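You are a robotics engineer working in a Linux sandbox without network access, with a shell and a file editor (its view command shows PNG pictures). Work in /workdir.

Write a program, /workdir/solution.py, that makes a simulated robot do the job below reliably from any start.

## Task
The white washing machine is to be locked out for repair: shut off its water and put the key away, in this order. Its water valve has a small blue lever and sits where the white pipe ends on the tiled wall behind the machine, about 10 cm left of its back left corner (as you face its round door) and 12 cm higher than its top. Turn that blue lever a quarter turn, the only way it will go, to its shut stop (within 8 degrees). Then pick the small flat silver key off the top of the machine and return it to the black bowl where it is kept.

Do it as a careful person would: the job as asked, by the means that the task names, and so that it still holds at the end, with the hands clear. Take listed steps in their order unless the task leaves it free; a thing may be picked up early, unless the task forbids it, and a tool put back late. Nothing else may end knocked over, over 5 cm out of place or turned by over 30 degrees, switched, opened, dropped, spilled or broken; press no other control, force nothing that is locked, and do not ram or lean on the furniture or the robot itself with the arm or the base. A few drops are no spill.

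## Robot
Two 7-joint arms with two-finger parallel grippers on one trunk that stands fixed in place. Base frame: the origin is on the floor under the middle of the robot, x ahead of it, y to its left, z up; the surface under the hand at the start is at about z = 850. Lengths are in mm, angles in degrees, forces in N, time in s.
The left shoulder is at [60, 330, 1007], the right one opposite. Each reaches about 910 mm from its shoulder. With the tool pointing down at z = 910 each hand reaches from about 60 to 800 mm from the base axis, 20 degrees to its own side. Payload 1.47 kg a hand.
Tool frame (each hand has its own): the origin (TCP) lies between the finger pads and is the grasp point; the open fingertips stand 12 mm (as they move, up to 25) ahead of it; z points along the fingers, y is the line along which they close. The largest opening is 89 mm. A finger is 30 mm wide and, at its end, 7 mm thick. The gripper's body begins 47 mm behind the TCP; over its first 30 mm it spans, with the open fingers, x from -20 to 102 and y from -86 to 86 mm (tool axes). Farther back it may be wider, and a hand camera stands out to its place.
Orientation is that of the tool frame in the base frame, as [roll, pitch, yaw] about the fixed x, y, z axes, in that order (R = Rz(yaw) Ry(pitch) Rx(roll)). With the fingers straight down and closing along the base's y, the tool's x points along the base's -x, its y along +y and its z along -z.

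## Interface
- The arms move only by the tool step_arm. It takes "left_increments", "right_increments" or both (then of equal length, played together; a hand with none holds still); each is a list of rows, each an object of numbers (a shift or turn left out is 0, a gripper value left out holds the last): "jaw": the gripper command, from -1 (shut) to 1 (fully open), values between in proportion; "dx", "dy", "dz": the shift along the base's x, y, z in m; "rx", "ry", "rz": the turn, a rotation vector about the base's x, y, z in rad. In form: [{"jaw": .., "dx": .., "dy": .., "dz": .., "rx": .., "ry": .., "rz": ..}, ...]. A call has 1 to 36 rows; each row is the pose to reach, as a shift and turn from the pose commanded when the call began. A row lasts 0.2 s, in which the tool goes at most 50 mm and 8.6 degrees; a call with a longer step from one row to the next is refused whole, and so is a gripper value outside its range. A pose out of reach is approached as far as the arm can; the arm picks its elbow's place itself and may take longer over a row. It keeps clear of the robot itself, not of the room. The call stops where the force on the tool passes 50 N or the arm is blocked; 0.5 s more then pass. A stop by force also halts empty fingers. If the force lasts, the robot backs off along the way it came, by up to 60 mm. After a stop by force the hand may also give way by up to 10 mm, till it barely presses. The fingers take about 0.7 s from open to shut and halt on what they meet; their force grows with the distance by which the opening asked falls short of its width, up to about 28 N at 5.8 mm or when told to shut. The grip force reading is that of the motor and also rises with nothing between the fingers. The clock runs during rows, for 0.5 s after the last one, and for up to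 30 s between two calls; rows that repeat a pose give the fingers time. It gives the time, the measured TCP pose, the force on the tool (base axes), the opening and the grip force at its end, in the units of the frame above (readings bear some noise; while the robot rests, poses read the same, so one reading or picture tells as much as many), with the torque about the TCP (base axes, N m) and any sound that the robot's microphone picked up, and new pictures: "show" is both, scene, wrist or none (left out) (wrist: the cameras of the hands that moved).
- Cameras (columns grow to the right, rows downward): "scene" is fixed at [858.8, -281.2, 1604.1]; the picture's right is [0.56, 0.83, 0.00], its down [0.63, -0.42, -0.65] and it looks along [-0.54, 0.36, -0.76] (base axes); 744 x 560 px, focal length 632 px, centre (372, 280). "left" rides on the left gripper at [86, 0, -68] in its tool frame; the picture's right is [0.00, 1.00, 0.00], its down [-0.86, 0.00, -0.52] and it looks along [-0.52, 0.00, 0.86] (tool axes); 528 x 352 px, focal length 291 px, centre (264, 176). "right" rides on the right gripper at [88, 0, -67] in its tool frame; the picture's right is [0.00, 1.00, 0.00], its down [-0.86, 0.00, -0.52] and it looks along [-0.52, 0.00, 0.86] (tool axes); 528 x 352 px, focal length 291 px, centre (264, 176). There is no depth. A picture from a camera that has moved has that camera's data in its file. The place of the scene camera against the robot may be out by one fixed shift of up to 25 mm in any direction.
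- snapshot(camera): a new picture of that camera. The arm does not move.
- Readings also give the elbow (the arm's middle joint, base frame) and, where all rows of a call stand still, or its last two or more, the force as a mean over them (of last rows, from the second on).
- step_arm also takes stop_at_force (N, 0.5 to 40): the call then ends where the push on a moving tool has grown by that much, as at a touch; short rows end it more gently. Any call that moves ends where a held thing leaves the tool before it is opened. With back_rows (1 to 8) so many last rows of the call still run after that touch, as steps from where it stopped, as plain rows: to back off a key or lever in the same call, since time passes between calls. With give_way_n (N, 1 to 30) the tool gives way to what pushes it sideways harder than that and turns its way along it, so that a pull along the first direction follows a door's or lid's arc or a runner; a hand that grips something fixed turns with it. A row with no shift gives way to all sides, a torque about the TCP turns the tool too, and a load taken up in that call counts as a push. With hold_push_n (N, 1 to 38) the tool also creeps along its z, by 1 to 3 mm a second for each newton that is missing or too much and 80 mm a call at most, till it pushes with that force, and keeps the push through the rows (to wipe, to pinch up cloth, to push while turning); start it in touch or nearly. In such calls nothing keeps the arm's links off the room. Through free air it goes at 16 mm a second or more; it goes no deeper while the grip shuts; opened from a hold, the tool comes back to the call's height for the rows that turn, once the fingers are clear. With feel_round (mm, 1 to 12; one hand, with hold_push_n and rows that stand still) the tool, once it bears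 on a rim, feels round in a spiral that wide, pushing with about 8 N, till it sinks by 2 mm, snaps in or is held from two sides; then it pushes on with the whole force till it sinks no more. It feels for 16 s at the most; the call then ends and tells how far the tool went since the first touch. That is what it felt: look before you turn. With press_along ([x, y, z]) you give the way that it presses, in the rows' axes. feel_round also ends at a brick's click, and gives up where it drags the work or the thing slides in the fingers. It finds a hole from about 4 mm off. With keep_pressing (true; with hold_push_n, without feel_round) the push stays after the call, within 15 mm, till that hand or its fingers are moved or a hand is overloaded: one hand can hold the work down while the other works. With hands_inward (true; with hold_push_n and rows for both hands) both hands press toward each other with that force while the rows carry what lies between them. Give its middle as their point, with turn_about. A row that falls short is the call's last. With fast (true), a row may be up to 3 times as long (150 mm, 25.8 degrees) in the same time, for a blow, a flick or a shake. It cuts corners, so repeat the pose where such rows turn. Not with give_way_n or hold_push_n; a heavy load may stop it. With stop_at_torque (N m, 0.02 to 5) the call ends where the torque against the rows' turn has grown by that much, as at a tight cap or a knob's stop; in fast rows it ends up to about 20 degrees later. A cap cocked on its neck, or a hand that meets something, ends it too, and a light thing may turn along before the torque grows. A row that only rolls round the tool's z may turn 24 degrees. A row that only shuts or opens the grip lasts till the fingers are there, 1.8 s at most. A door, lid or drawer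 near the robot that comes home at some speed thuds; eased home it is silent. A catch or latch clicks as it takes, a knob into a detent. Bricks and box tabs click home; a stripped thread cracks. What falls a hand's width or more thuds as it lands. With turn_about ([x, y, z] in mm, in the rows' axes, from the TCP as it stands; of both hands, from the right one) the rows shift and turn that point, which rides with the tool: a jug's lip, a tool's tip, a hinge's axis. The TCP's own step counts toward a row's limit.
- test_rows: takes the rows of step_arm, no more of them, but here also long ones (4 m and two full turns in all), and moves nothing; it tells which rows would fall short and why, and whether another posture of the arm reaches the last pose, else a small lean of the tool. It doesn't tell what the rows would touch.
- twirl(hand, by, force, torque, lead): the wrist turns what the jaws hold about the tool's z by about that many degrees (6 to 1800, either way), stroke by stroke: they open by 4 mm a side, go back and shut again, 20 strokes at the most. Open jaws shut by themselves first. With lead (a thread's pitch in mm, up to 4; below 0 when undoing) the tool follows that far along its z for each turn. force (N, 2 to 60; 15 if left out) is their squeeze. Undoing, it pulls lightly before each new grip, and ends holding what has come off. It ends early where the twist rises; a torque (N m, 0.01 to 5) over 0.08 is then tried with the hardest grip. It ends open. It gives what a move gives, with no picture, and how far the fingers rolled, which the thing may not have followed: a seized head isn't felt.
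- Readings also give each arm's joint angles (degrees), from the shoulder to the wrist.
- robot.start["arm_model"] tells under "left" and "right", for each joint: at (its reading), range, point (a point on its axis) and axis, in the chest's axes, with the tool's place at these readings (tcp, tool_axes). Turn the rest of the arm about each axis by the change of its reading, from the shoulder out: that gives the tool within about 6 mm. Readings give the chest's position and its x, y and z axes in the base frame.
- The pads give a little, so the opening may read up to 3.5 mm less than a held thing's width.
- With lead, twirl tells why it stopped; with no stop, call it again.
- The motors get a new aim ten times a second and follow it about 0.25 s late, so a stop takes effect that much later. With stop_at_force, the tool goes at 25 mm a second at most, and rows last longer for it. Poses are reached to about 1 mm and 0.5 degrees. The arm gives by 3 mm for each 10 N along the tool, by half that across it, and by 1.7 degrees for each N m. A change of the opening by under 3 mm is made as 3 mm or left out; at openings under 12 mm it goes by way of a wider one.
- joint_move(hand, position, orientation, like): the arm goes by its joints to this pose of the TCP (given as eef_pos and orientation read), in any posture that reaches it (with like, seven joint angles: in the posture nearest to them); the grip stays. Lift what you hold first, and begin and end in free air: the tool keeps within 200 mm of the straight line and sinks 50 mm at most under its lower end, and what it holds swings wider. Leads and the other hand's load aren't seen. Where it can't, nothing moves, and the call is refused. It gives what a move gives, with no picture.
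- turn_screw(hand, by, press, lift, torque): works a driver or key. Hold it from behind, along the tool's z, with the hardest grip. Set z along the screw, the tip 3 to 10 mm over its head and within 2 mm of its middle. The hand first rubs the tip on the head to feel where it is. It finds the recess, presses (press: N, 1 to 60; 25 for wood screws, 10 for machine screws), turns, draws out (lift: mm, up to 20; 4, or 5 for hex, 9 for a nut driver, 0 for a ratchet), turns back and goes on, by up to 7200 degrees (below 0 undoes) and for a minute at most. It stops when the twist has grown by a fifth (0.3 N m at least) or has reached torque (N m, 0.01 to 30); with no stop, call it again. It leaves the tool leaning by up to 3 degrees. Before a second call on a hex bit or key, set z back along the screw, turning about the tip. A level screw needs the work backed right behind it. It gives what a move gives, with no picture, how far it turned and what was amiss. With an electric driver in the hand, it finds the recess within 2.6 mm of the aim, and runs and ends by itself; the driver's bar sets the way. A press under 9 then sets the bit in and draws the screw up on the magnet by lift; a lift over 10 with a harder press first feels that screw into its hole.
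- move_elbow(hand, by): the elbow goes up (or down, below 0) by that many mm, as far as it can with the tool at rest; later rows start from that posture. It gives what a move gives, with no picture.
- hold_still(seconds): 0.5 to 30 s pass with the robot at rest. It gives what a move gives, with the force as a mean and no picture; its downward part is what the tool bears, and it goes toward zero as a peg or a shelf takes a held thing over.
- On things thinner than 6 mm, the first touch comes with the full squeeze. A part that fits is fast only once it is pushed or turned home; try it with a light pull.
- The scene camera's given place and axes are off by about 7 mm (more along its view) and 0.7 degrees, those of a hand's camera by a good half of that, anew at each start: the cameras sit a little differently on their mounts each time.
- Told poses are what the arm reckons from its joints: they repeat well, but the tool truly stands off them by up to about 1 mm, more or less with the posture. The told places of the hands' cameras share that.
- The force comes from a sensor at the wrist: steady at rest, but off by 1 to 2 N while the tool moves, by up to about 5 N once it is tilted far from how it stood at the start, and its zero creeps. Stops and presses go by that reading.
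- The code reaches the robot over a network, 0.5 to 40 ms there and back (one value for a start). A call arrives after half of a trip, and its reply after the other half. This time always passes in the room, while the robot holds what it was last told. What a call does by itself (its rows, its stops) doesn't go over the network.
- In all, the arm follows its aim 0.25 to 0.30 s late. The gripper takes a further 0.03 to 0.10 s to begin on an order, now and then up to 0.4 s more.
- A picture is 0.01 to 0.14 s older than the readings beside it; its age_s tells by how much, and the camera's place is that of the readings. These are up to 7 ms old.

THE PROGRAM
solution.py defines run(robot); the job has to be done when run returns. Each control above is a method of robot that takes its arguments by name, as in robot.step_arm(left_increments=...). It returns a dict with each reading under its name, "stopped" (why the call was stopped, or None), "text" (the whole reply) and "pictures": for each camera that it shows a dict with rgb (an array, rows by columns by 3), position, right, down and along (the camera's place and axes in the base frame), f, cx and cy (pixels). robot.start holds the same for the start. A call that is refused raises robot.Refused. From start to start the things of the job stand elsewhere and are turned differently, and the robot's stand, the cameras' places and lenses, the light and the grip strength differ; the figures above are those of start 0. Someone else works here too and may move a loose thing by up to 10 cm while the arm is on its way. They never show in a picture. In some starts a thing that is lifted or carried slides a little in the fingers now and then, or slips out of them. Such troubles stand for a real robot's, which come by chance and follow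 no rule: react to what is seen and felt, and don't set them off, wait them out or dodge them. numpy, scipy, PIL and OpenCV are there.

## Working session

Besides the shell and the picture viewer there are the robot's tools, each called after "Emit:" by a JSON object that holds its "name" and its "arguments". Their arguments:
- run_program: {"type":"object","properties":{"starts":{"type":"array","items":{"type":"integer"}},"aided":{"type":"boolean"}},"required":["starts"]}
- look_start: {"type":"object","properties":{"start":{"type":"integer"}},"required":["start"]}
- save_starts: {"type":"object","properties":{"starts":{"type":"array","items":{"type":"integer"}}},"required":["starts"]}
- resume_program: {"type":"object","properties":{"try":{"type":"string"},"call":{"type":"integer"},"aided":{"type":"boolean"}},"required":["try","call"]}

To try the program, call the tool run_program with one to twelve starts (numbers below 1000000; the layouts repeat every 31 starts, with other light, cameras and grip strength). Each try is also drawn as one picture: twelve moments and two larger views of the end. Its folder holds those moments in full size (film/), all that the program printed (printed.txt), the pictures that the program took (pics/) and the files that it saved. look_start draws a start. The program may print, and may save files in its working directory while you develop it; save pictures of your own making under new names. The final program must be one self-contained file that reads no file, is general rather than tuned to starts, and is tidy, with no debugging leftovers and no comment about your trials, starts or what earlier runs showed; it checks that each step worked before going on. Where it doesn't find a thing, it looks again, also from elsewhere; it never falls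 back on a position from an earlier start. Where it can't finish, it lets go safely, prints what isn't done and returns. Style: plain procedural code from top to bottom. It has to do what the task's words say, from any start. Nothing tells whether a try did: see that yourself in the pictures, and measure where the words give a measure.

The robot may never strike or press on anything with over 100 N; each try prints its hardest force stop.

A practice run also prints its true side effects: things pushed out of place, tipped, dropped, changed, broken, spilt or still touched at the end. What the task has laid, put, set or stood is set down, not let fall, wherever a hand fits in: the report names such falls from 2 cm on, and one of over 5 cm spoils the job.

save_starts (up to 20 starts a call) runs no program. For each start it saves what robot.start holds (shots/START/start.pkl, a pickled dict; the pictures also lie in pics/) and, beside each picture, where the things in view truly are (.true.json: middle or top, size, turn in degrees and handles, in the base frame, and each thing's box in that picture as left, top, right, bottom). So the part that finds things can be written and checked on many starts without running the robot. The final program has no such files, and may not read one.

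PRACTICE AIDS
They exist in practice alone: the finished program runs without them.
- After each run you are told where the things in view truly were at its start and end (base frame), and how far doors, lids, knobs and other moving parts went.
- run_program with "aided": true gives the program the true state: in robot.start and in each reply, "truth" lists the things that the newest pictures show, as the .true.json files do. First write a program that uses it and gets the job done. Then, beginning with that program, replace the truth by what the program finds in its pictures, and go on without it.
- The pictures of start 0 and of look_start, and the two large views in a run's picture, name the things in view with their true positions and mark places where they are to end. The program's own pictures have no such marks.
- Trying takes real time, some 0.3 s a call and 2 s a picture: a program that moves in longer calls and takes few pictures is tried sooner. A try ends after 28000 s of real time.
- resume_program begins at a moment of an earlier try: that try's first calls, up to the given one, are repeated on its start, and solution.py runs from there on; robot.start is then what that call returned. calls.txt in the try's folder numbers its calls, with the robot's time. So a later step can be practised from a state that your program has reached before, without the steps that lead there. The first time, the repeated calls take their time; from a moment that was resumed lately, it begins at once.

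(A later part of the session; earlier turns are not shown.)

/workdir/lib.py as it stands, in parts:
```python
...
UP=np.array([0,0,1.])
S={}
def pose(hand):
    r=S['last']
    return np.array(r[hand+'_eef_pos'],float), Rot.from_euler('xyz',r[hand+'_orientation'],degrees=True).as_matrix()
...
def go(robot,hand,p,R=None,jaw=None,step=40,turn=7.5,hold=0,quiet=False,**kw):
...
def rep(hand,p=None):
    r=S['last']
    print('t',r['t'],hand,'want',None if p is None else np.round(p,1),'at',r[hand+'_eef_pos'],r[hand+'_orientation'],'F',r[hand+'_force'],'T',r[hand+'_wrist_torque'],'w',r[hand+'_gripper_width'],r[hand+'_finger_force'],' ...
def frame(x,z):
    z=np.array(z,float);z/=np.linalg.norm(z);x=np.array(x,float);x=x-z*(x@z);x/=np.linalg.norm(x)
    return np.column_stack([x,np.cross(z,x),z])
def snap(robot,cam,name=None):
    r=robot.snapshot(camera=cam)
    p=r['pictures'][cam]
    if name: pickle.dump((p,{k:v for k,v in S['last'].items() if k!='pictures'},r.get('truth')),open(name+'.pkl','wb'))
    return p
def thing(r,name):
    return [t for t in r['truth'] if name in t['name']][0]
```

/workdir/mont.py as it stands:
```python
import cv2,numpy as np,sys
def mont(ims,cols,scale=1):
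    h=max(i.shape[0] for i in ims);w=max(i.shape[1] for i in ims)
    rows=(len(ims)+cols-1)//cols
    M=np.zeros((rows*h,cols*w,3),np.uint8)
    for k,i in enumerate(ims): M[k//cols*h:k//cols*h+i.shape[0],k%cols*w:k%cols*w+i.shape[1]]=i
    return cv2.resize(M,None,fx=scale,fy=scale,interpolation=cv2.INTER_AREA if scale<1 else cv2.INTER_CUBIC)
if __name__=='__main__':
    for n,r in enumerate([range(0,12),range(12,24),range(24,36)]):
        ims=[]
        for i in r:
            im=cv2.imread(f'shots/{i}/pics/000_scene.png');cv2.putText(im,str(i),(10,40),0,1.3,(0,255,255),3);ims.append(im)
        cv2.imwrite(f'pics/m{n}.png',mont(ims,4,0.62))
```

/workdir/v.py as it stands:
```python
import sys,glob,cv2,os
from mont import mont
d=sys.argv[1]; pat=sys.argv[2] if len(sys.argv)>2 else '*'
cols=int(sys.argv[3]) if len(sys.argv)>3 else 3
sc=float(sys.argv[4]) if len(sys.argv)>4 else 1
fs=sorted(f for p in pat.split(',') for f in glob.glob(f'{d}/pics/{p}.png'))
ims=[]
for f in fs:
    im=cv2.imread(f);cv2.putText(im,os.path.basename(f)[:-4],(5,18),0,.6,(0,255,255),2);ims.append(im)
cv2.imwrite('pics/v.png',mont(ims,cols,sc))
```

Emit:
{"name": "run_program", "arguments": {"starts": [0,5,6], "aided": true}}

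```text
start 0: the program ran to its end; ended at 26 s after 22 calls; force stops 0; side effects: none; picture: runs/004_start0/film.png
truly, at the start (base frame, mm): washer water lever middle [542.0, 229.0, 970.0], turned to 90.0 degrees (shut 0.0, open 90.0); door key middle [356.0, -141.0, 851.0], turned -95.0 degrees; black bowl middle [612.0, -25.0, 878.0], turned -45.0 degrees
truly, at the end (base frame, mm): washer water lever middle [498.0, 229.0, 970.0], turned to -0.0 degrees (shut 0.0, open 90.0); door key middle [356.0, -141.0, 851.0], turned -95.0 degrees; black bowl middle [612.0, -25.0, 878.0], turned -45.0 degrees
truly, parts that move: washer water lever turns from 0 (shut) to 90 (open) degrees: 90 at the start, -0 to 90 on the way, -0 at the end
, -2.1, -13.2, 125.6, -33.6, 54.7, 6.2] stop None
t 18.3 left want [495.9 160.3 952.3] at [496.6, 156.5, 953.5] [-152.8, -0.1, -45.7] F [23.4, 5.6, 6.4] T [0.06, 0.45, -0.81] w 89.3 0.7 J [45.3, -3.4, -12.8, 127.1, -34.1, 54.6, 6.5] stop None
t 19.7 left want [486.9 162.3 952.3] at [486.2, 158.1, 953.3] [-152.8, 0.1, -45.8] F [23.7, 0.6, 6.8] T [0.2, 0.45, -0.9] w 89.3 0.5 J [45.4, -5.2, -12.3, 128.9, -34.5, 55.1, 7.1] stop None
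t 21.0 left want [478.5 165.7 952.3] at [477.1, 161.4, 953.6] [-153.0, 0.0, -45.6] F [21.7, -5.6, 7.2] T [0.32, 0.41, -0.95] w 89.3 0.5 J [45.4, -6.9, -12.0, 130.6, -34.5, 55.4, 7.6] stop None
t 22.4 left want [470.8 170.6 952.3] at [470.4, 165.4, 953.2] [-152.6, -0.3, -45.2] F [18.9, -12.2, 8.2] T [0.46, 0.29, -1.01] w 89.3 0.0 J [45.3, -8.5, -11.7, 132.3, -35.4, 55.4, 8.9] stop None
3.3
t 24.5 left want [464.  176.8 952.3] at [466.9, 167.3, 953.0] [-152.4, -0.1, -46.2] F [3.2, -1.2, -0.4] T [-0.04, 0.14, -0.17] w 89.0 0.1 J [45.2, -9.3, -11.5, 133.2, -35.8, 55.1, 8.3] stop stopped in row 8 (left hand): the force on the tool changed by as much as was asked; the commanded pose now lies on the row's line, as far along as the tool got
t: 24.5
left_eef_pos: [466.9, 167.3, 953.0]
left_orientation: [-152.4, -0.1, -46.2]
left_force: [3.2, -1.2, -0.4]
left_wrist_torque: [-0.04, 0.14, -0.17]
left_gripper_width: 89.0
left_finger_force: 0.1
left_joint angles: [45.2, -9.3, -11.5, 133.2, -35.8, 55.1, 8.3]
left_elbow: [70.1, 334.9, 1304.2]
right_eef_pos: [385.0, -72.5, 1200.4]
right_orientation: [-180.0, 0.0, -180.0]
right_force: [0.0, 0.0, 0.1]
right_wrist_torque: [0.0, 0.0, -0.01]
right_gripper_width: 89.0
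right_finger_force: 0.1
right_joint angles: [33.0, -6.8, 4.8, 85.4, 0.5, 101.3, -142.1]
right_elbow: [72.1, -317.0, 1304.0]
left joints allow a turn about the tool's z of: [180.0, -170.0]
chest position: [0.0, -0.1, 1007.1]
chest axes: [[1.0, 0.0, -0.0001], [0.0, 1.0, 0.0], [0.0001, 0.0, 1.0]]
stopped in row 8 (left hand): the force on the tool changed by as much as was asked; the commanded pose now lies on the row's line, as far along as the tool got
-0.0
t 25.2 left want [475.4 158.8 953. ] at [475.1, 158.9, 952.3] [-152.5, -0.2, -45.6] F [0.2, 0.2, 0.3] T [-0.05, 0.07, -0.04] w 89.0 0.1 J [45.2, -6.9, -11.3, 130.9, -35.2, 55.2, 8.6] stop None
t 26.2 left want [ 452.9  136.3 1015.4] at [452.9, 136.9, 1016.5] [-152.4, -0.3, -45.7] F [0.5, 0.2, -0.3] T [-0.03, 0.07, -0.02] w 89.0 0.0 J [47.2, -11.5, -7.5, 124.9, -31.7, 66.7, 7.0] stop None

start 5: the program ran to its end; ended at 26 s after 22 calls; force stops 0; side effects: none; picture: runs/004_start5/film.png
truly, at the start (base frame, mm): washer water lever middle [542.0, 300.0, 970.0], turned to 90.0 degrees (shut 0.0, open 90.0); door key middle [404.0, -58.0, 851.0], turned -15.0 degrees; black bowl middle [612.0, 46.0, 878.0], turned -45.0 degrees
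truly, at the end (base frame, mm): washer water lever middle [498.0, 300.0, 970.0], turned to -0.0 degrees (shut 0.0, open 90.0); door key middle [404.0, -58.0, 851.0], turned -15.0 degrees; black bowl middle [612.0, 46.0, 878.0], turned -45.0 degrees; washing machine soap drawer middle [363.0, -145.0, 770.0], slid to 0.0 (shut 0.0, open 200.0)
truly, parts that move: washer water lever turns from 0 (shut) to 90 (open) degrees: 90 at the start, -0 to 90 on the way, -0 at the end; washing machine soap drawer slides from 0 (shut) to 200 (open) mm: 0 at the start, 0 to 0 on the way, 0 at the end
132.0, -40.0, 53.0, 2.9] stop None
t 18.4 left want [495.9 231.3 952.3] at [497.0, 227.7, 953.7] [-152.8, -0.1, -45.7] F [29.4, 12.8, 9.8] T [0.09, 0.39, -0.94] w 89.1 0.3 J [59.4, -11.8, -34.5, 133.8, -41.4, 53.2, 3.9] stop None
t 19.7 left want [486.9 233.3 952.3] at [486.5, 228.4, 953.8] [-153.0, -0.1, -45.9] F [29.4, 6.1, 10.2] T [0.24, 0.4, -1.04] w 89.1 1.4 J [59.2, -14.1, -33.6, 135.6, -42.2, 54.0, 4.7] stop None
t 21.0 left want [478.5 236.7 952.3] at [477.9, 231.2, 953.4] [-153.0, 0.4, -45.6] F [29.5, -1.4, 9.9] T [0.37, 0.41, -1.19] w 89.1 0.6 J [58.8, -15.6, -32.7, 136.8, -42.7, 55.3, 5.5] stop None
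t 22.6 left want [470.8 241.6 952.3] at [470.3, 235.9, 953.4] [-152.4, -0.2, -45.7] F [26.2, -10.5, 11.4] T [0.57, 0.31, -1.26] w 89.1 0.4 J [57.9, -17.9, -31.9, 139.0, -44.5, 55.4, 6.8] stop None
3.6
t 24.7 left want [464.  247.8 952.3] at [466.6, 237.9, 953.2] [-152.3, 0.1, -46.4] F [2.3, -1.2, -0.9] T [-0.06, 0.05, -0.15] w 88.7 0.0 J [57.6, -18.7, -31.5, 139.7, -45.0, 55.5, 6.4] stop stopped in row 8 (left hand): the force on the tool changed by as much as was asked; the commanded pose now lies on the row's line, as far along as the tool got
t: 24.7
left_eef_pos: [466.6, 237.9, 953.2]
left_orientation: [-152.3, 0.1, -46.4]
left_force: [2.3, -1.2, -0.9]
left_wrist_torque: [-0.06, 0.05, -0.15]
left_gripper_width: 88.7
left_finger_force: 0.0
left_joint angles: [57.6, -18.7, -31.5, 139.7, -45.0, 55.5, 6.4]
left_elbow: [54.9, 388.0, 1298.9]
right_eef_pos: [320.5, -6.7, 1198.8]
right_orientation: [180.0, 0.0, 180.0]
right_force: [-0.1, -0.1, -0.1]
right_wrist_torque: [0.0, -0.02, 0.0]
right_gripper_width: 88.7
right_finger_force: 0.0
right_joint angles: [46.5, -6.7, 4.1, 85.7, 0.5, 101.0, -129.3]
right_elbow: [69.1, -315.0, 1303.8]
left joints allow a turn about the tool's z of: [190.0, -170.0]
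chest position: [0.0, -0.0, 1006.9]
chest axes: [[1.0, 0.0, -0.0001], [0.0, 1.0, 0.0], [0.0001, 0.0, 1.0]]
stopped in row 8 (left hand): the force on the tool changed by as much as was asked; the commanded pose now lies on the row's line, as far along as the tool got
-0.0
t 25.5 left want [475.1 229.4 953.2] at [475.2, 229.3, 952.9] [-152.3, 0.0, -45.9] F [-0.3, 0.0, -0.2] T [-0.01, -0.04, -0.02] w 88.7 0.1 J [58.1, -15.9, -31.6, 137.5, -43.5, 54.9, 6.4] stop None
t 26.4 left want [ 452.6  206.9 1015.6] at [451.8, 207.7, 1015.4] [-152.3, -0.1, -46.0] F [-0.1, 0.3, -0.2] T [-0.04, -0.01, -0.02] w 88.7 0.1 J [59.3, -21.8, -25.1, 132.6, -39.9, 67.3, 5.4] stop None

start 6: the program ran to its end; ended at 27 s after 22 calls; force stops 0; side effects: none; picture: runs/004_start6/film.png
truly, at the start (base frame, mm): washer water lever middle [506.0, 194.0, 970.0], turned to 90.0 degrees (shut 0.0, open 90.0); door key middle [346.0, -195.0, 851.0], turned 78.0 degrees; black bowl middle [539.0, 27.0, 878.0], turned -48.0 degrees
truly, at the end (base frame, mm): washer water lever middle [462.0, 194.0, 970.0], turned to -0.0 degrees (shut 0.0, open 90.0); door key middle [346.0, -195.0, 851.0], turned 78.0 degrees; black bowl middle [539.0, 27.0, 878.0], turned -48.0 degrees
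truly, parts that move: washer water lever turns from 0 (shut) to 90 (open) degrees: 90 at the start, -0 to 90 on the way, -0 at the end
.3, 126.8, -33.1, 58.1, 11.9] stop None
t 18.6 left want [459.9 125.3 952.3] at [460.4, 118.6, 952.3] [-153.1, 0.2, -46.3] F [29.1, 1.0, 5.4] T [0.18, 0.63, -1.04] w 89.2 0.1 J [51.6, -4.6, -12.0, 127.9, -33.2, 58.2, 11.5] stop None
t 20.2 left want [450.9 127.3 952.3] at [448.9, 120.7, 952.5] [-152.9, 0.0, -46.0] F [28.0, -8.7, 3.2] T [0.28, 0.67, -1.18] w 89.2 0.5 J [51.8, -6.6, -11.3, 129.9, -33.8, 58.6, 13.1] stop None
t 21.7 left want [442.5 130.7 952.3] at [439.5, 124.7, 952.7] [-153.0, -0.3, -45.4] F [23.4, -18.7, 1.4] T [0.46, 0.61, -1.15] w 88.8 0.3 J [51.7, -8.5, -10.8, 131.7, -33.8, 59.0, 14.2] stop None
t 23.0 left want [434.8 135.6 952.3] at [432.1, 130.3, 952.7] [-152.4, 0.0, -45.7] F [19.0, -26.8, -0.7] T [0.56, 0.39, -1.18] w 88.1 0.0 J [51.6, -10.1, -10.3, 133.4, -34.7, 59.3, 14.6] stop None
1.2
t 25.0 left want [428.  141.8 952.3] at [431.3, 131.6, 953.1] [-152.7, -0.1, -46.6] F [3.0, -3.2, -0.5] T [0.06, 0.2, -0.11] w 88.3 0.1 J [51.5, -10.6, -10.4, 133.9, -34.6, 58.8, 13.6] stop stopped in row 7 (left hand): the force on the tool changed by as much as was asked; the commanded pose now lies on the row's line, as far along as the tool got
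t: 25.0
left_eef_pos: [431.3, 131.6, 953.1]
left_orientation: [-152.7, -0.1, -46.6]
left_force: [3.0, -3.2, -0.5]
left_wrist_torque: [0.06, 0.2, -0.11]
left_gripper_width: 88.3
left_finger_force: 0.1
left_joint angles: [51.5, -10.6, -10.4, 133.9, -34.6, 58.8, 13.6]
left_elbow: [64.9, 338.0, 1304.2]
right_eef_pos: [382.3, -81.9, 1184.8]
right_orientation: [179.9, -0.3, -179.8]
right_force: [-0.2, 0.1, -0.2]
right_wrist_torque: [-0.01, -0.03, 0.0]
right_gripper_width: 88.8
right_finger_force: 0.0
right_joint angles: [33.6, -9.4, 3.3, 90.9, 0.8, 98.6, -143.2]
right_elbow: [61.0, -325.1, 1305.0]
left joints allow a turn about the tool's z of: [190.0, -160.0]
chest position: [0.0, 0.1, 1007.1]
chest axes: [[1.0, 0.0, -0.0001], [0.0, 1.0, 0.0], [0.0001, 0.0, 1.0]]
stopped in row 7 (left hand): the force on the tool changed by as much as was asked; the commanded pose now lies on the row's line, as far along as the tool got
-0.0
t 25.7 left want [439.8 123.1 953.1] at [440.1, 124.1, 953.0] [-152.7, -0.2, -46.0] F [0.3, -0.6, 1.3] T [0.03, 0.11, 0.03] w 88.8 0.1 J [51.4, -8.2, -10.4, 131.5, -34.1, 58.9, 13.8] stop None
t 26.6 left want [ 417.3  100.6 1015.5] at [415.8, 100.5, 1016.0] [-152.7, -0.3, -46.0] F [0.3, -0.8, 1.0] T [0.07, 0.11, 0.03] w 88.8 0.0 J [53.4, -11.9, -6.3, 124.7, -30.6, 70.3, 12.6] stop None
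```

```bash
cd /workdir; for s in 0 5 6; do grep '^t ' runs/004_start$s/printed.txt | cut -c1-190 | sed 's/J \[.*//' ; echo; done; python3 v.py runs/004_start0 '*left' 3 1.1
```

```text
t 3.1 left want [ 463.4  137.9 1100. ] at [463.9, 137.9, 1099.9] [179.8, -0.1, -89.9] F [0.0, -0.1, -0.1] T [0.01, 0.0, 0.0] w 89.0 0.0 
t 5.1 left want [533.9 170.1 996.8] at [534.0, 170.0, 996.8] [-152.7, -0.1, -44.9] F [0.5, 0.3, 0.2] T [-0.06, 0.09, -0.02] w 89.0 0.0 
t 7.7 left want [549.9 186.2 952.3] at [549.3, 186.2, 952.7] [-153.2, 0.3, -45.0] F [0.3, 0.1, 0.1] T [-0.03, 0.07, -0.02] w 89.0 0.0 
t 9.4 left want [542.2 178.4 952.3] at [545.2, 181.2, 952.5] [-153.1, -0.2, -45.0] F [0.3, 0.6, 0.5] T [-0.03, 0.09, 0.0] w 89.0 0.1 
t 10.8 left want [538.1 173.8 952.3] at [544.3, 181.3, 952.7] [-153.1, 0.3, -44.9] F [13.9, 9.5, 0.7] T [-0.21, 0.37, -0.36] w 89.0 0.4 
t 12.8 left want [530.9 168.2 952.3] at [534.2, 171.5, 953.4] [-153.3, -0.2, -45.3] F [21.3, 12.9, 1.9] T [-0.23, 0.48, -0.6] w 89.3 0.4 
t 14.4 left want [522.8 163.9 952.3] at [523.1, 164.2, 953.3] [-153.0, -0.2, -45.1] F [20.4, 14.5, 4.3] T [-0.17, 0.39, -0.56] w 89.3 0.2 
t 15.8 left want [514.1 161.2 952.3] at [515.1, 161.4, 953.3] [-152.8, 0.1, -45.1] F [21.3, 15.2, 5.3] T [-0.13, 0.41, -0.57] w 89.3 0.6 
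t 17.2 left want [505.  159.9 952.3] at [503.7, 156.3, 953.5] [-152.9, -0.1, -45.0] F [21.5, 10.4, 6.1] T [-0.03, 0.41, -0.67] w 89.3 0.3 
t 18.3 left want [495.9 160.3 952.3] at [496.6, 156.5, 953.5] [-152.8, -0.1, -45.7] F [23.4, 5.6, 6.4] T [0.06, 0.45, -0.81] w 89.3 0.7 
t 19.7 left want [486.9 162.3 952.3] at [486.2, 158.1, 953.3] [-152.8, 0.1, -45.8] F [23.7, 0.6, 6.8] T [0.2, 0.45, -0.9] w 89.3 0.5 
t 21.0 left want [478.5 165.7 952.3] at [477.1, 161.4, 953.6] [-153.0, 0.0, -45.6] F [21.7, -5.6, 7.2] T [0.32, 0.41, -0.95] w 89.3 0.5 
t 22.4 left want [470.8 170.6 952.3] at [470.4, 165.4, 953.2] [-152.6, -0.3, -45.2] F [18.9, -12.2, 8.2] T [0.46, 0.29, -1.01] w 89.3 0.0 
t 24.5 left want [464.  176.8 952.3] at [466.9, 167.3, 953.0] [-152.4, -0.1, -46.2] F [3.2, -1.2, -0.4] T [-0.04, 0.14, -0.17] w 89.0 0.1 
t 25.2 left want [475.4 158.8 953. ] at [475.1, 158.9, 952.3] [-152.5, -0.2, -45.6] F [0.2, 0.2, 0.3] T [-0.05, 0.07, -0.04] w 89.0 0.1 
t 26.2 left want [ 452.9  136.3 1015.4] at [452.9, 136.9, 1016.5] [-152.4, -0.3, -45.7] F [0.5, 0.2, -0.3] T [-0.03, 0.07, -0.02] w 89.0 0.0 

t 3.0 left want [ 463.4  208.9 1100. ] at [463.4, 208.4, 1100.4] [-180.0, 0.3, -90.0] F [0.1, 0.2, 0.2] T [-0.03, 0.01, -0.01] w 88.7 0.1 
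t 4.9 left want [533.9 241.1 996.8] at [534.1, 241.9, 995.7] [-153.0, -0.1, -45.2] F [-0.1, 0.3, -0.2] T [-0.04, -0.03, -0.02] w 88.7 0.1 
t 7.5 left want [549.9 257.2 952.3] at [549.2, 257.2, 953.4] [-153.0, 0.0, -44.8] F [-0.3, 0.5, 0.0] T [-0.07, -0.03, -0.04] w 88.7 0.0 
t 9.3 left want [542.2 249.4 952.3] at [545.4, 252.1, 952.3] [-153.0, -0.1, -44.9] F [0.0, 0.8, 0.0] T [-0.04, -0.03, -0.04] w 88.7 0.1 
t 10.6 left want [538.1 244.8 952.3] at [544.5, 251.9, 953.0] [-153.4, -0.2, -45.1] F [16.3, 10.3, -0.4] T [-0.24, 0.32, -0.48] w 88.7 0.1 
t 12.6 left want [530.9 239.2 952.3] at [535.1, 243.4, 954.2] [-153.4, -0.1, -45.4] F [27.0, 15.5, -0.6] T [-0.37, 0.49, -0.83] w 89.1 0.6 
t 14.3 left want [522.8 234.9 952.3] at [523.3, 235.6, 953.8] [-152.7, -0.2, -45.0] F [25.4, 18.0, 3.8] T [-0.24, 0.4, -0.72] w 89.1 0.0 
t 15.6 left want [514.1 232.2 952.3] at [515.0, 232.5, 954.0] [-152.5, -0.2, -45.0] F [26.4, 18.8, 7.5] T [-0.11, 0.37, -0.74] w 89.1 0.2 
t 17.0 left want [505.  230.9 952.3] at [505.5, 228.7, 953.9] [-152.9, 0.2, -45.0] F [26.6, 16.9, 9.7] T [0.0, 0.32, -0.8] w 89.1 0.4 
t 18.4 left want [495.9 231.3 952.3] at [497.0, 227.7, 953.7] [-152.8, -0.1, -45.7] F [29.4, 12.8, 9.8] T [0.09, 0.39, -0.94] w 89.1 0.3 
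t 19.7 left want [486.9 233.3 952.3] at [486.5, 228.4, 953.8] [-153.0, -0.1, -45.9] F [29.4, 6.1, 10.2] T [0.24, 0.4, -1.04] w 89.1 1.4 
t 21.0 left want [478.5 236.7 952.3] at [477.9, 231.2, 953.4] [-153.0, 0.4, -45.6] F [29.5, -1.4, 9.9] T [0.37, 0.41, -1.19] w 89.1 0.6 
t 22.6 left want [470.8 241.6 952.3] at [470.3, 235.9, 953.4] [-152.4, -0.2, -45.7] F [26.2, -10.5, 11.4] T [0.57, 0.31, -1.26] w 89.1 0.4 
t 24.7 left want [464.  247.8 952.3] at [466.6, 237.9, 953.2] [-152.3, 0.1, -46.4] F [2.3, -1.2, -0.9] T [-0.06, 0.05, -0.15] w 88.7 0.0 
t 25.5 left want [475.1 229.4 953.2] at [475.2, 229.3, 952.9] [-152.3, 0.0, -45.9] F [-0.3, 0.0, -0.2] T [-0.01, -0.04, -0.02] w 88.7 0.1 
t 26.4 left want [ 452.6  206.9 1015.6] at [451.8, 207.7, 1015.4] [-152.3, -0.1, -46.0] F [-0.1, 0.3, -0.2] T [-0.04, -0.01, -0.02] w 88.7 0.1 

t 3.2 left want [ 427.4  102.9 1100. ] at [427.5, 103.3, 1099.8] [-179.8, 0.2, -90.0] F [-0.2, 0.1, 0.2] T [-0.01, -0.03, 0.0] w 88.8 0.0 
t 5.1 left want [497.9 135.1 996.8] at [497.8, 134.2, 996.7] [-153.2, -0.3, -45.3] F [0.1, -0.9, 1.3] T [0.08, 0.09, 0.04] w 88.8 0.0 
t 7.8 left want [513.9 151.2 952.3] at [514.1, 152.2, 952.2] [-153.2, -0.1, -44.7] F [0.0, -0.8, 1.1] T [0.07, 0.07, 0.03] w 88.8 0.1 
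t 9.4 left want [506.2 143.4 952.3] at [510.1, 147.0, 952.7] [-152.9, 0.4, -44.7] F [0.3, -0.3, 1.1] T [0.07, 0.09, 0.04] w 88.8 0.2 
t 10.8 left want [502.1 138.8 952.3] at [508.8, 147.1, 953.4] [-153.1, -0.1, -45.1] F [17.1, 8.8, 1.9] T [-0.08, 0.41, -0.32] w 89.2 0.2 
t 12.7 left want [494.9 133.2 952.3] at [502.3, 140.0, 953.8] [-153.4, -0.3, -45.5] F [30.6, 16.5, 2.7] T [-0.23, 0.67, -0.84] w 89.2 0.2 
t 14.6 left want [486.8 128.9 952.3] at [487.0, 129.6, 953.6] [-152.9, 0.0, -44.8] F [28.6, 19.0, 7.1] T [-0.12, 0.55, -0.74] w 89.2 0.6 
t 15.9 left want [478.1 126.2 952.3] at [478.9, 126.7, 953.7] [-152.8, 0.0, -44.6] F [29.7, 21.1, 9.4] T [-0.08, 0.57, -0.73] w 89.2 0.6 
t 17.3 left want [469.  124.9 952.3] at [465.8, 118.0, 952.7] [-153.0, -0.1, -45.4] F [24.5, 11.8, 9.3] T [0.11, 0.5, -0.65] w 89.2 0.4 
t 18.6 left want [459.9 125.3 952.3] at [460.4, 118.6, 952.3] [-153.1, 0.2, -46.3] F [29.1, 1.0, 5.4] T [0.18, 0.63, -1.04] w 89.2 0.1 
t 20.2 left want [450.9 127.3 952.3] at [448.9, 120.7, 952.5] [-152.9, 0.0, -46.0] F [28.0, -8.7, 3.2] T [0.28, 0.67, -1.18] w 89.2 0.5 
t 21.7 left want [442.5 130.7 952.3] at [439.5, 124.7, 952.7] [-153.0, -0.3, -45.4] F [23.4, -18.7, 1.4] T [0.46, 0.61, -1.15] w 88.8 0.3 
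t 23.0 left want [434.8 135.6 952.3] at [432.1, 130.3, 952.7] [-152.4, 0.0, -45.7] F [19.0, -26.8, -0.7] T [0.56, 0.39, -1.18] w 88.1 0.0 
t 25.0 left want [428.  141.8 952.3] at [431.3, 131.6, 953.1] [-152.7, -0.1, -46.6] F [3.0, -3.2, -0.5] T [0.06, 0.2, -0.11] w 88.3 0.1 
t 25.7 left want [439.8 123.1 953.1] at [440.1, 124.1, 953.0] [-152.7, -0.2, -46.0] F [0.3, -0.6, 1.3] T [0.03, 0.11, 0.03] w 88.8 0.1 
t 26.6 left want [ 417.3  100.6 1015.5] at [415.8, 100.5, 1016.0] [-152.7, -0.3, -46.0] F [0.3, -0.8, 1.0] T [0.07, 0.11, 0.03] w 88.8 0.0 
```

View /workdir/pics/v.png

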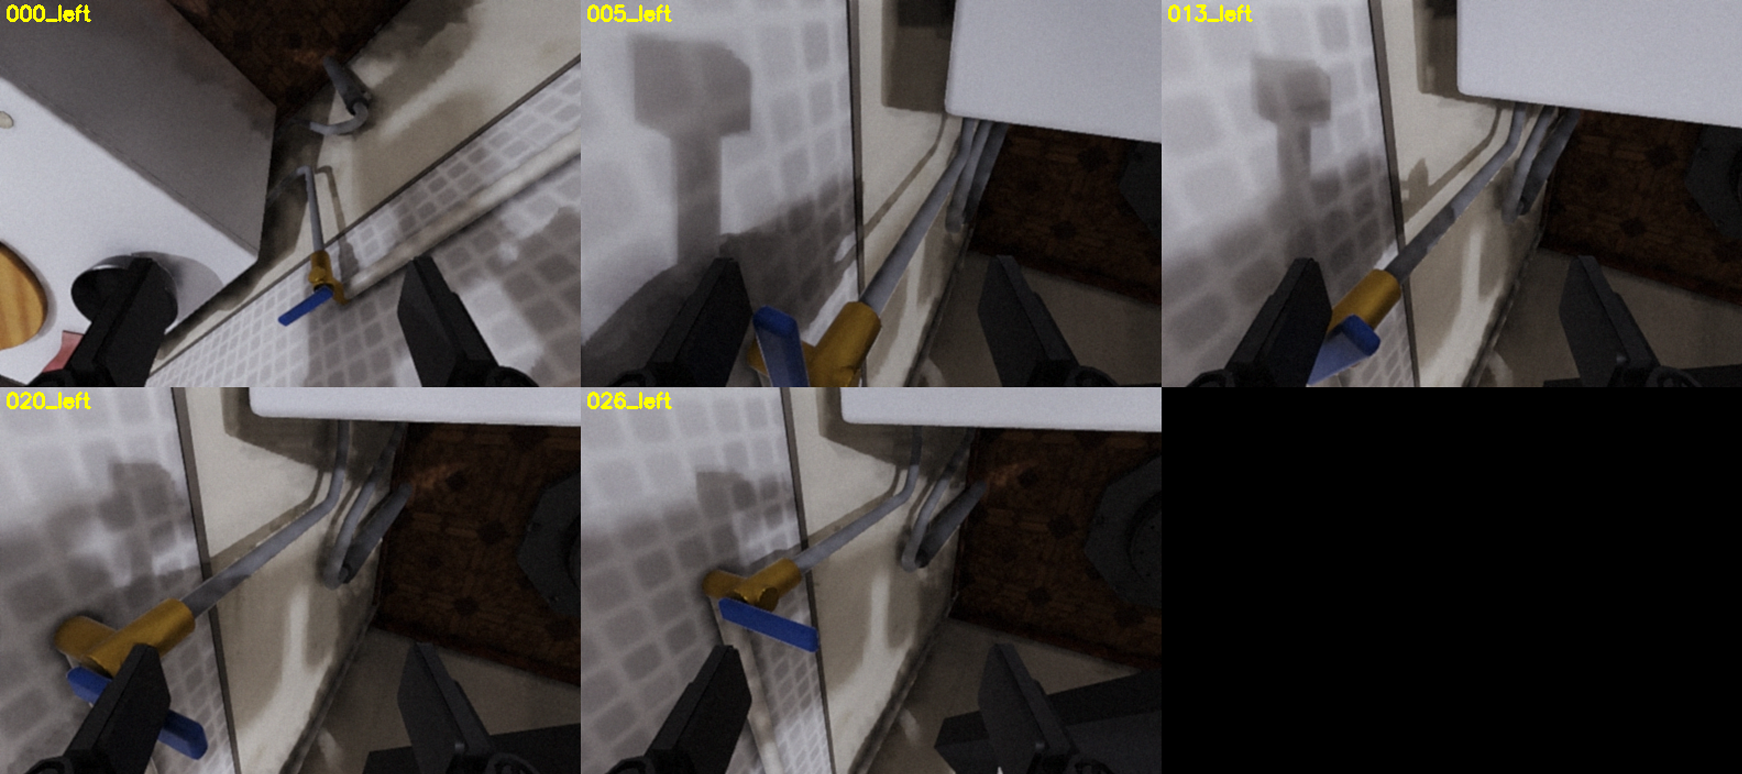

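```bash
cd /workdir; cat lib.py > solution.py; cat >> solution.py <<'E'
def jaw(w): return w/44.5-1
def hd(a): return np.array([np.cos(np.radians(a)),np.sin(np.radians(a)),0])
def run(robot):
    S['last']=robot.start
    go(robot,'left',[280,300,1150])
    K=thing(robot.start,'key')
    def pick_yaw(K): return (K['yaw']+10)%180-10
    a=pick_yaw(K); c=np.array(K['centre'])
    go(robot,'right',c+UP*200,frame(hd(90),-UP),jaw=1)
    snap(robot,'right','a0')
    K=thing(robot.snapshot(camera='scene'),'key'); print(K); a=pick_yaw(K); c=np.array(K['centre'])
    go(robot,'right',c+UP*100,frame(hd(a),-UP))
    snap(robot,'right','a1')
    head=c-hd(K['yaw'])*17.5*HS
    go(robot,'right',head+UP*45,jaw=jaw(36),hold=2)
    snap(robot,'right','a2')
    go(robot,'right',head+UP*15,step=1.2,stop_at_force=2.5)
    r=robot.hold_still(seconds=0.5);S['last']=r;rep('right')
    snap(robot,'right','a3')
    r=robot.step_arm(right_increments=[{'jaw':-1}]*2);S['last']=r;rep('right')
    snap(robot,'right','a4')
    p,_=pose('right')
    go(robot,'right',p+UP*15,step=4)
    snap(robot,'right','a5')
    go(robot,'right',p+UP*75,step=15)
    r=robot.snapshot(camera='scene');print(r['truth']);B=thing(r,'bowl');K=thing(r,'key')
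    off=np.array(K['centre'])-pose('right')[0];off[2]=0
    b=np.array(B['centre']);b[2]=p[2]
    go(robot,'right',b-off+UP*75,step=20)
    snap(robot,'right','a6')
    go(robot,'right',b-off+UP*25,step=15)
    go(robot,'right',b-off-UP*3,step=1.5,stop_at_force=2.5)
    snap(robot,'right','a7')
    r=robot.step_arm(right_increments=[{'jaw':jaw(34)}]*2);S['last']=r;rep('right')
    go(robot,'right',b-off+UP*100,step=15)
    go(robot,'right',b-off+UP*120,jaw=1,hold=3)
    snap(robot,'right','a8')
HS=1
E
python3 - <<'E'
import pickle,json,numpy as np,cv2
from mont import mont
ims=[]
for i in (0,1,5,14):
    p=pickle.load(open(f'/workdir/shots/{i}/start.pkl','rb'))['pictures']['scene']
    K=[t for t in json.load(open(f'/workdir/shots/{i}/pics/000_scene.true.json'))['things'] if 'key' in t['name']][0]
    a=np.radians(K['yaw']);U,V=np.meshgrid(np.arange(-50,50,.25),np.arange(-30,30,.25))
    X=np.array(K['centre'])+U[...,None]*[np.cos(a),np.sin(a),0]+V[...,None]*[np.sin(a),-np.cos(a),0]
    d=X-p['position'];z=d@p['along']
    ims.append(cv2.remap(p['rgb'][...,::-1].copy(),(p['cx']+p['f']*(d@p['right'])/z-.5).astype('f'),(p['cy']+p['f']*(d@p['down'])/z-.5).astype('f'),cv2.INTER_CUBIC))
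cv2.imwrite('/workdir/pics/z.png',mont(ims,2))
E
```

```text
(no output)
```

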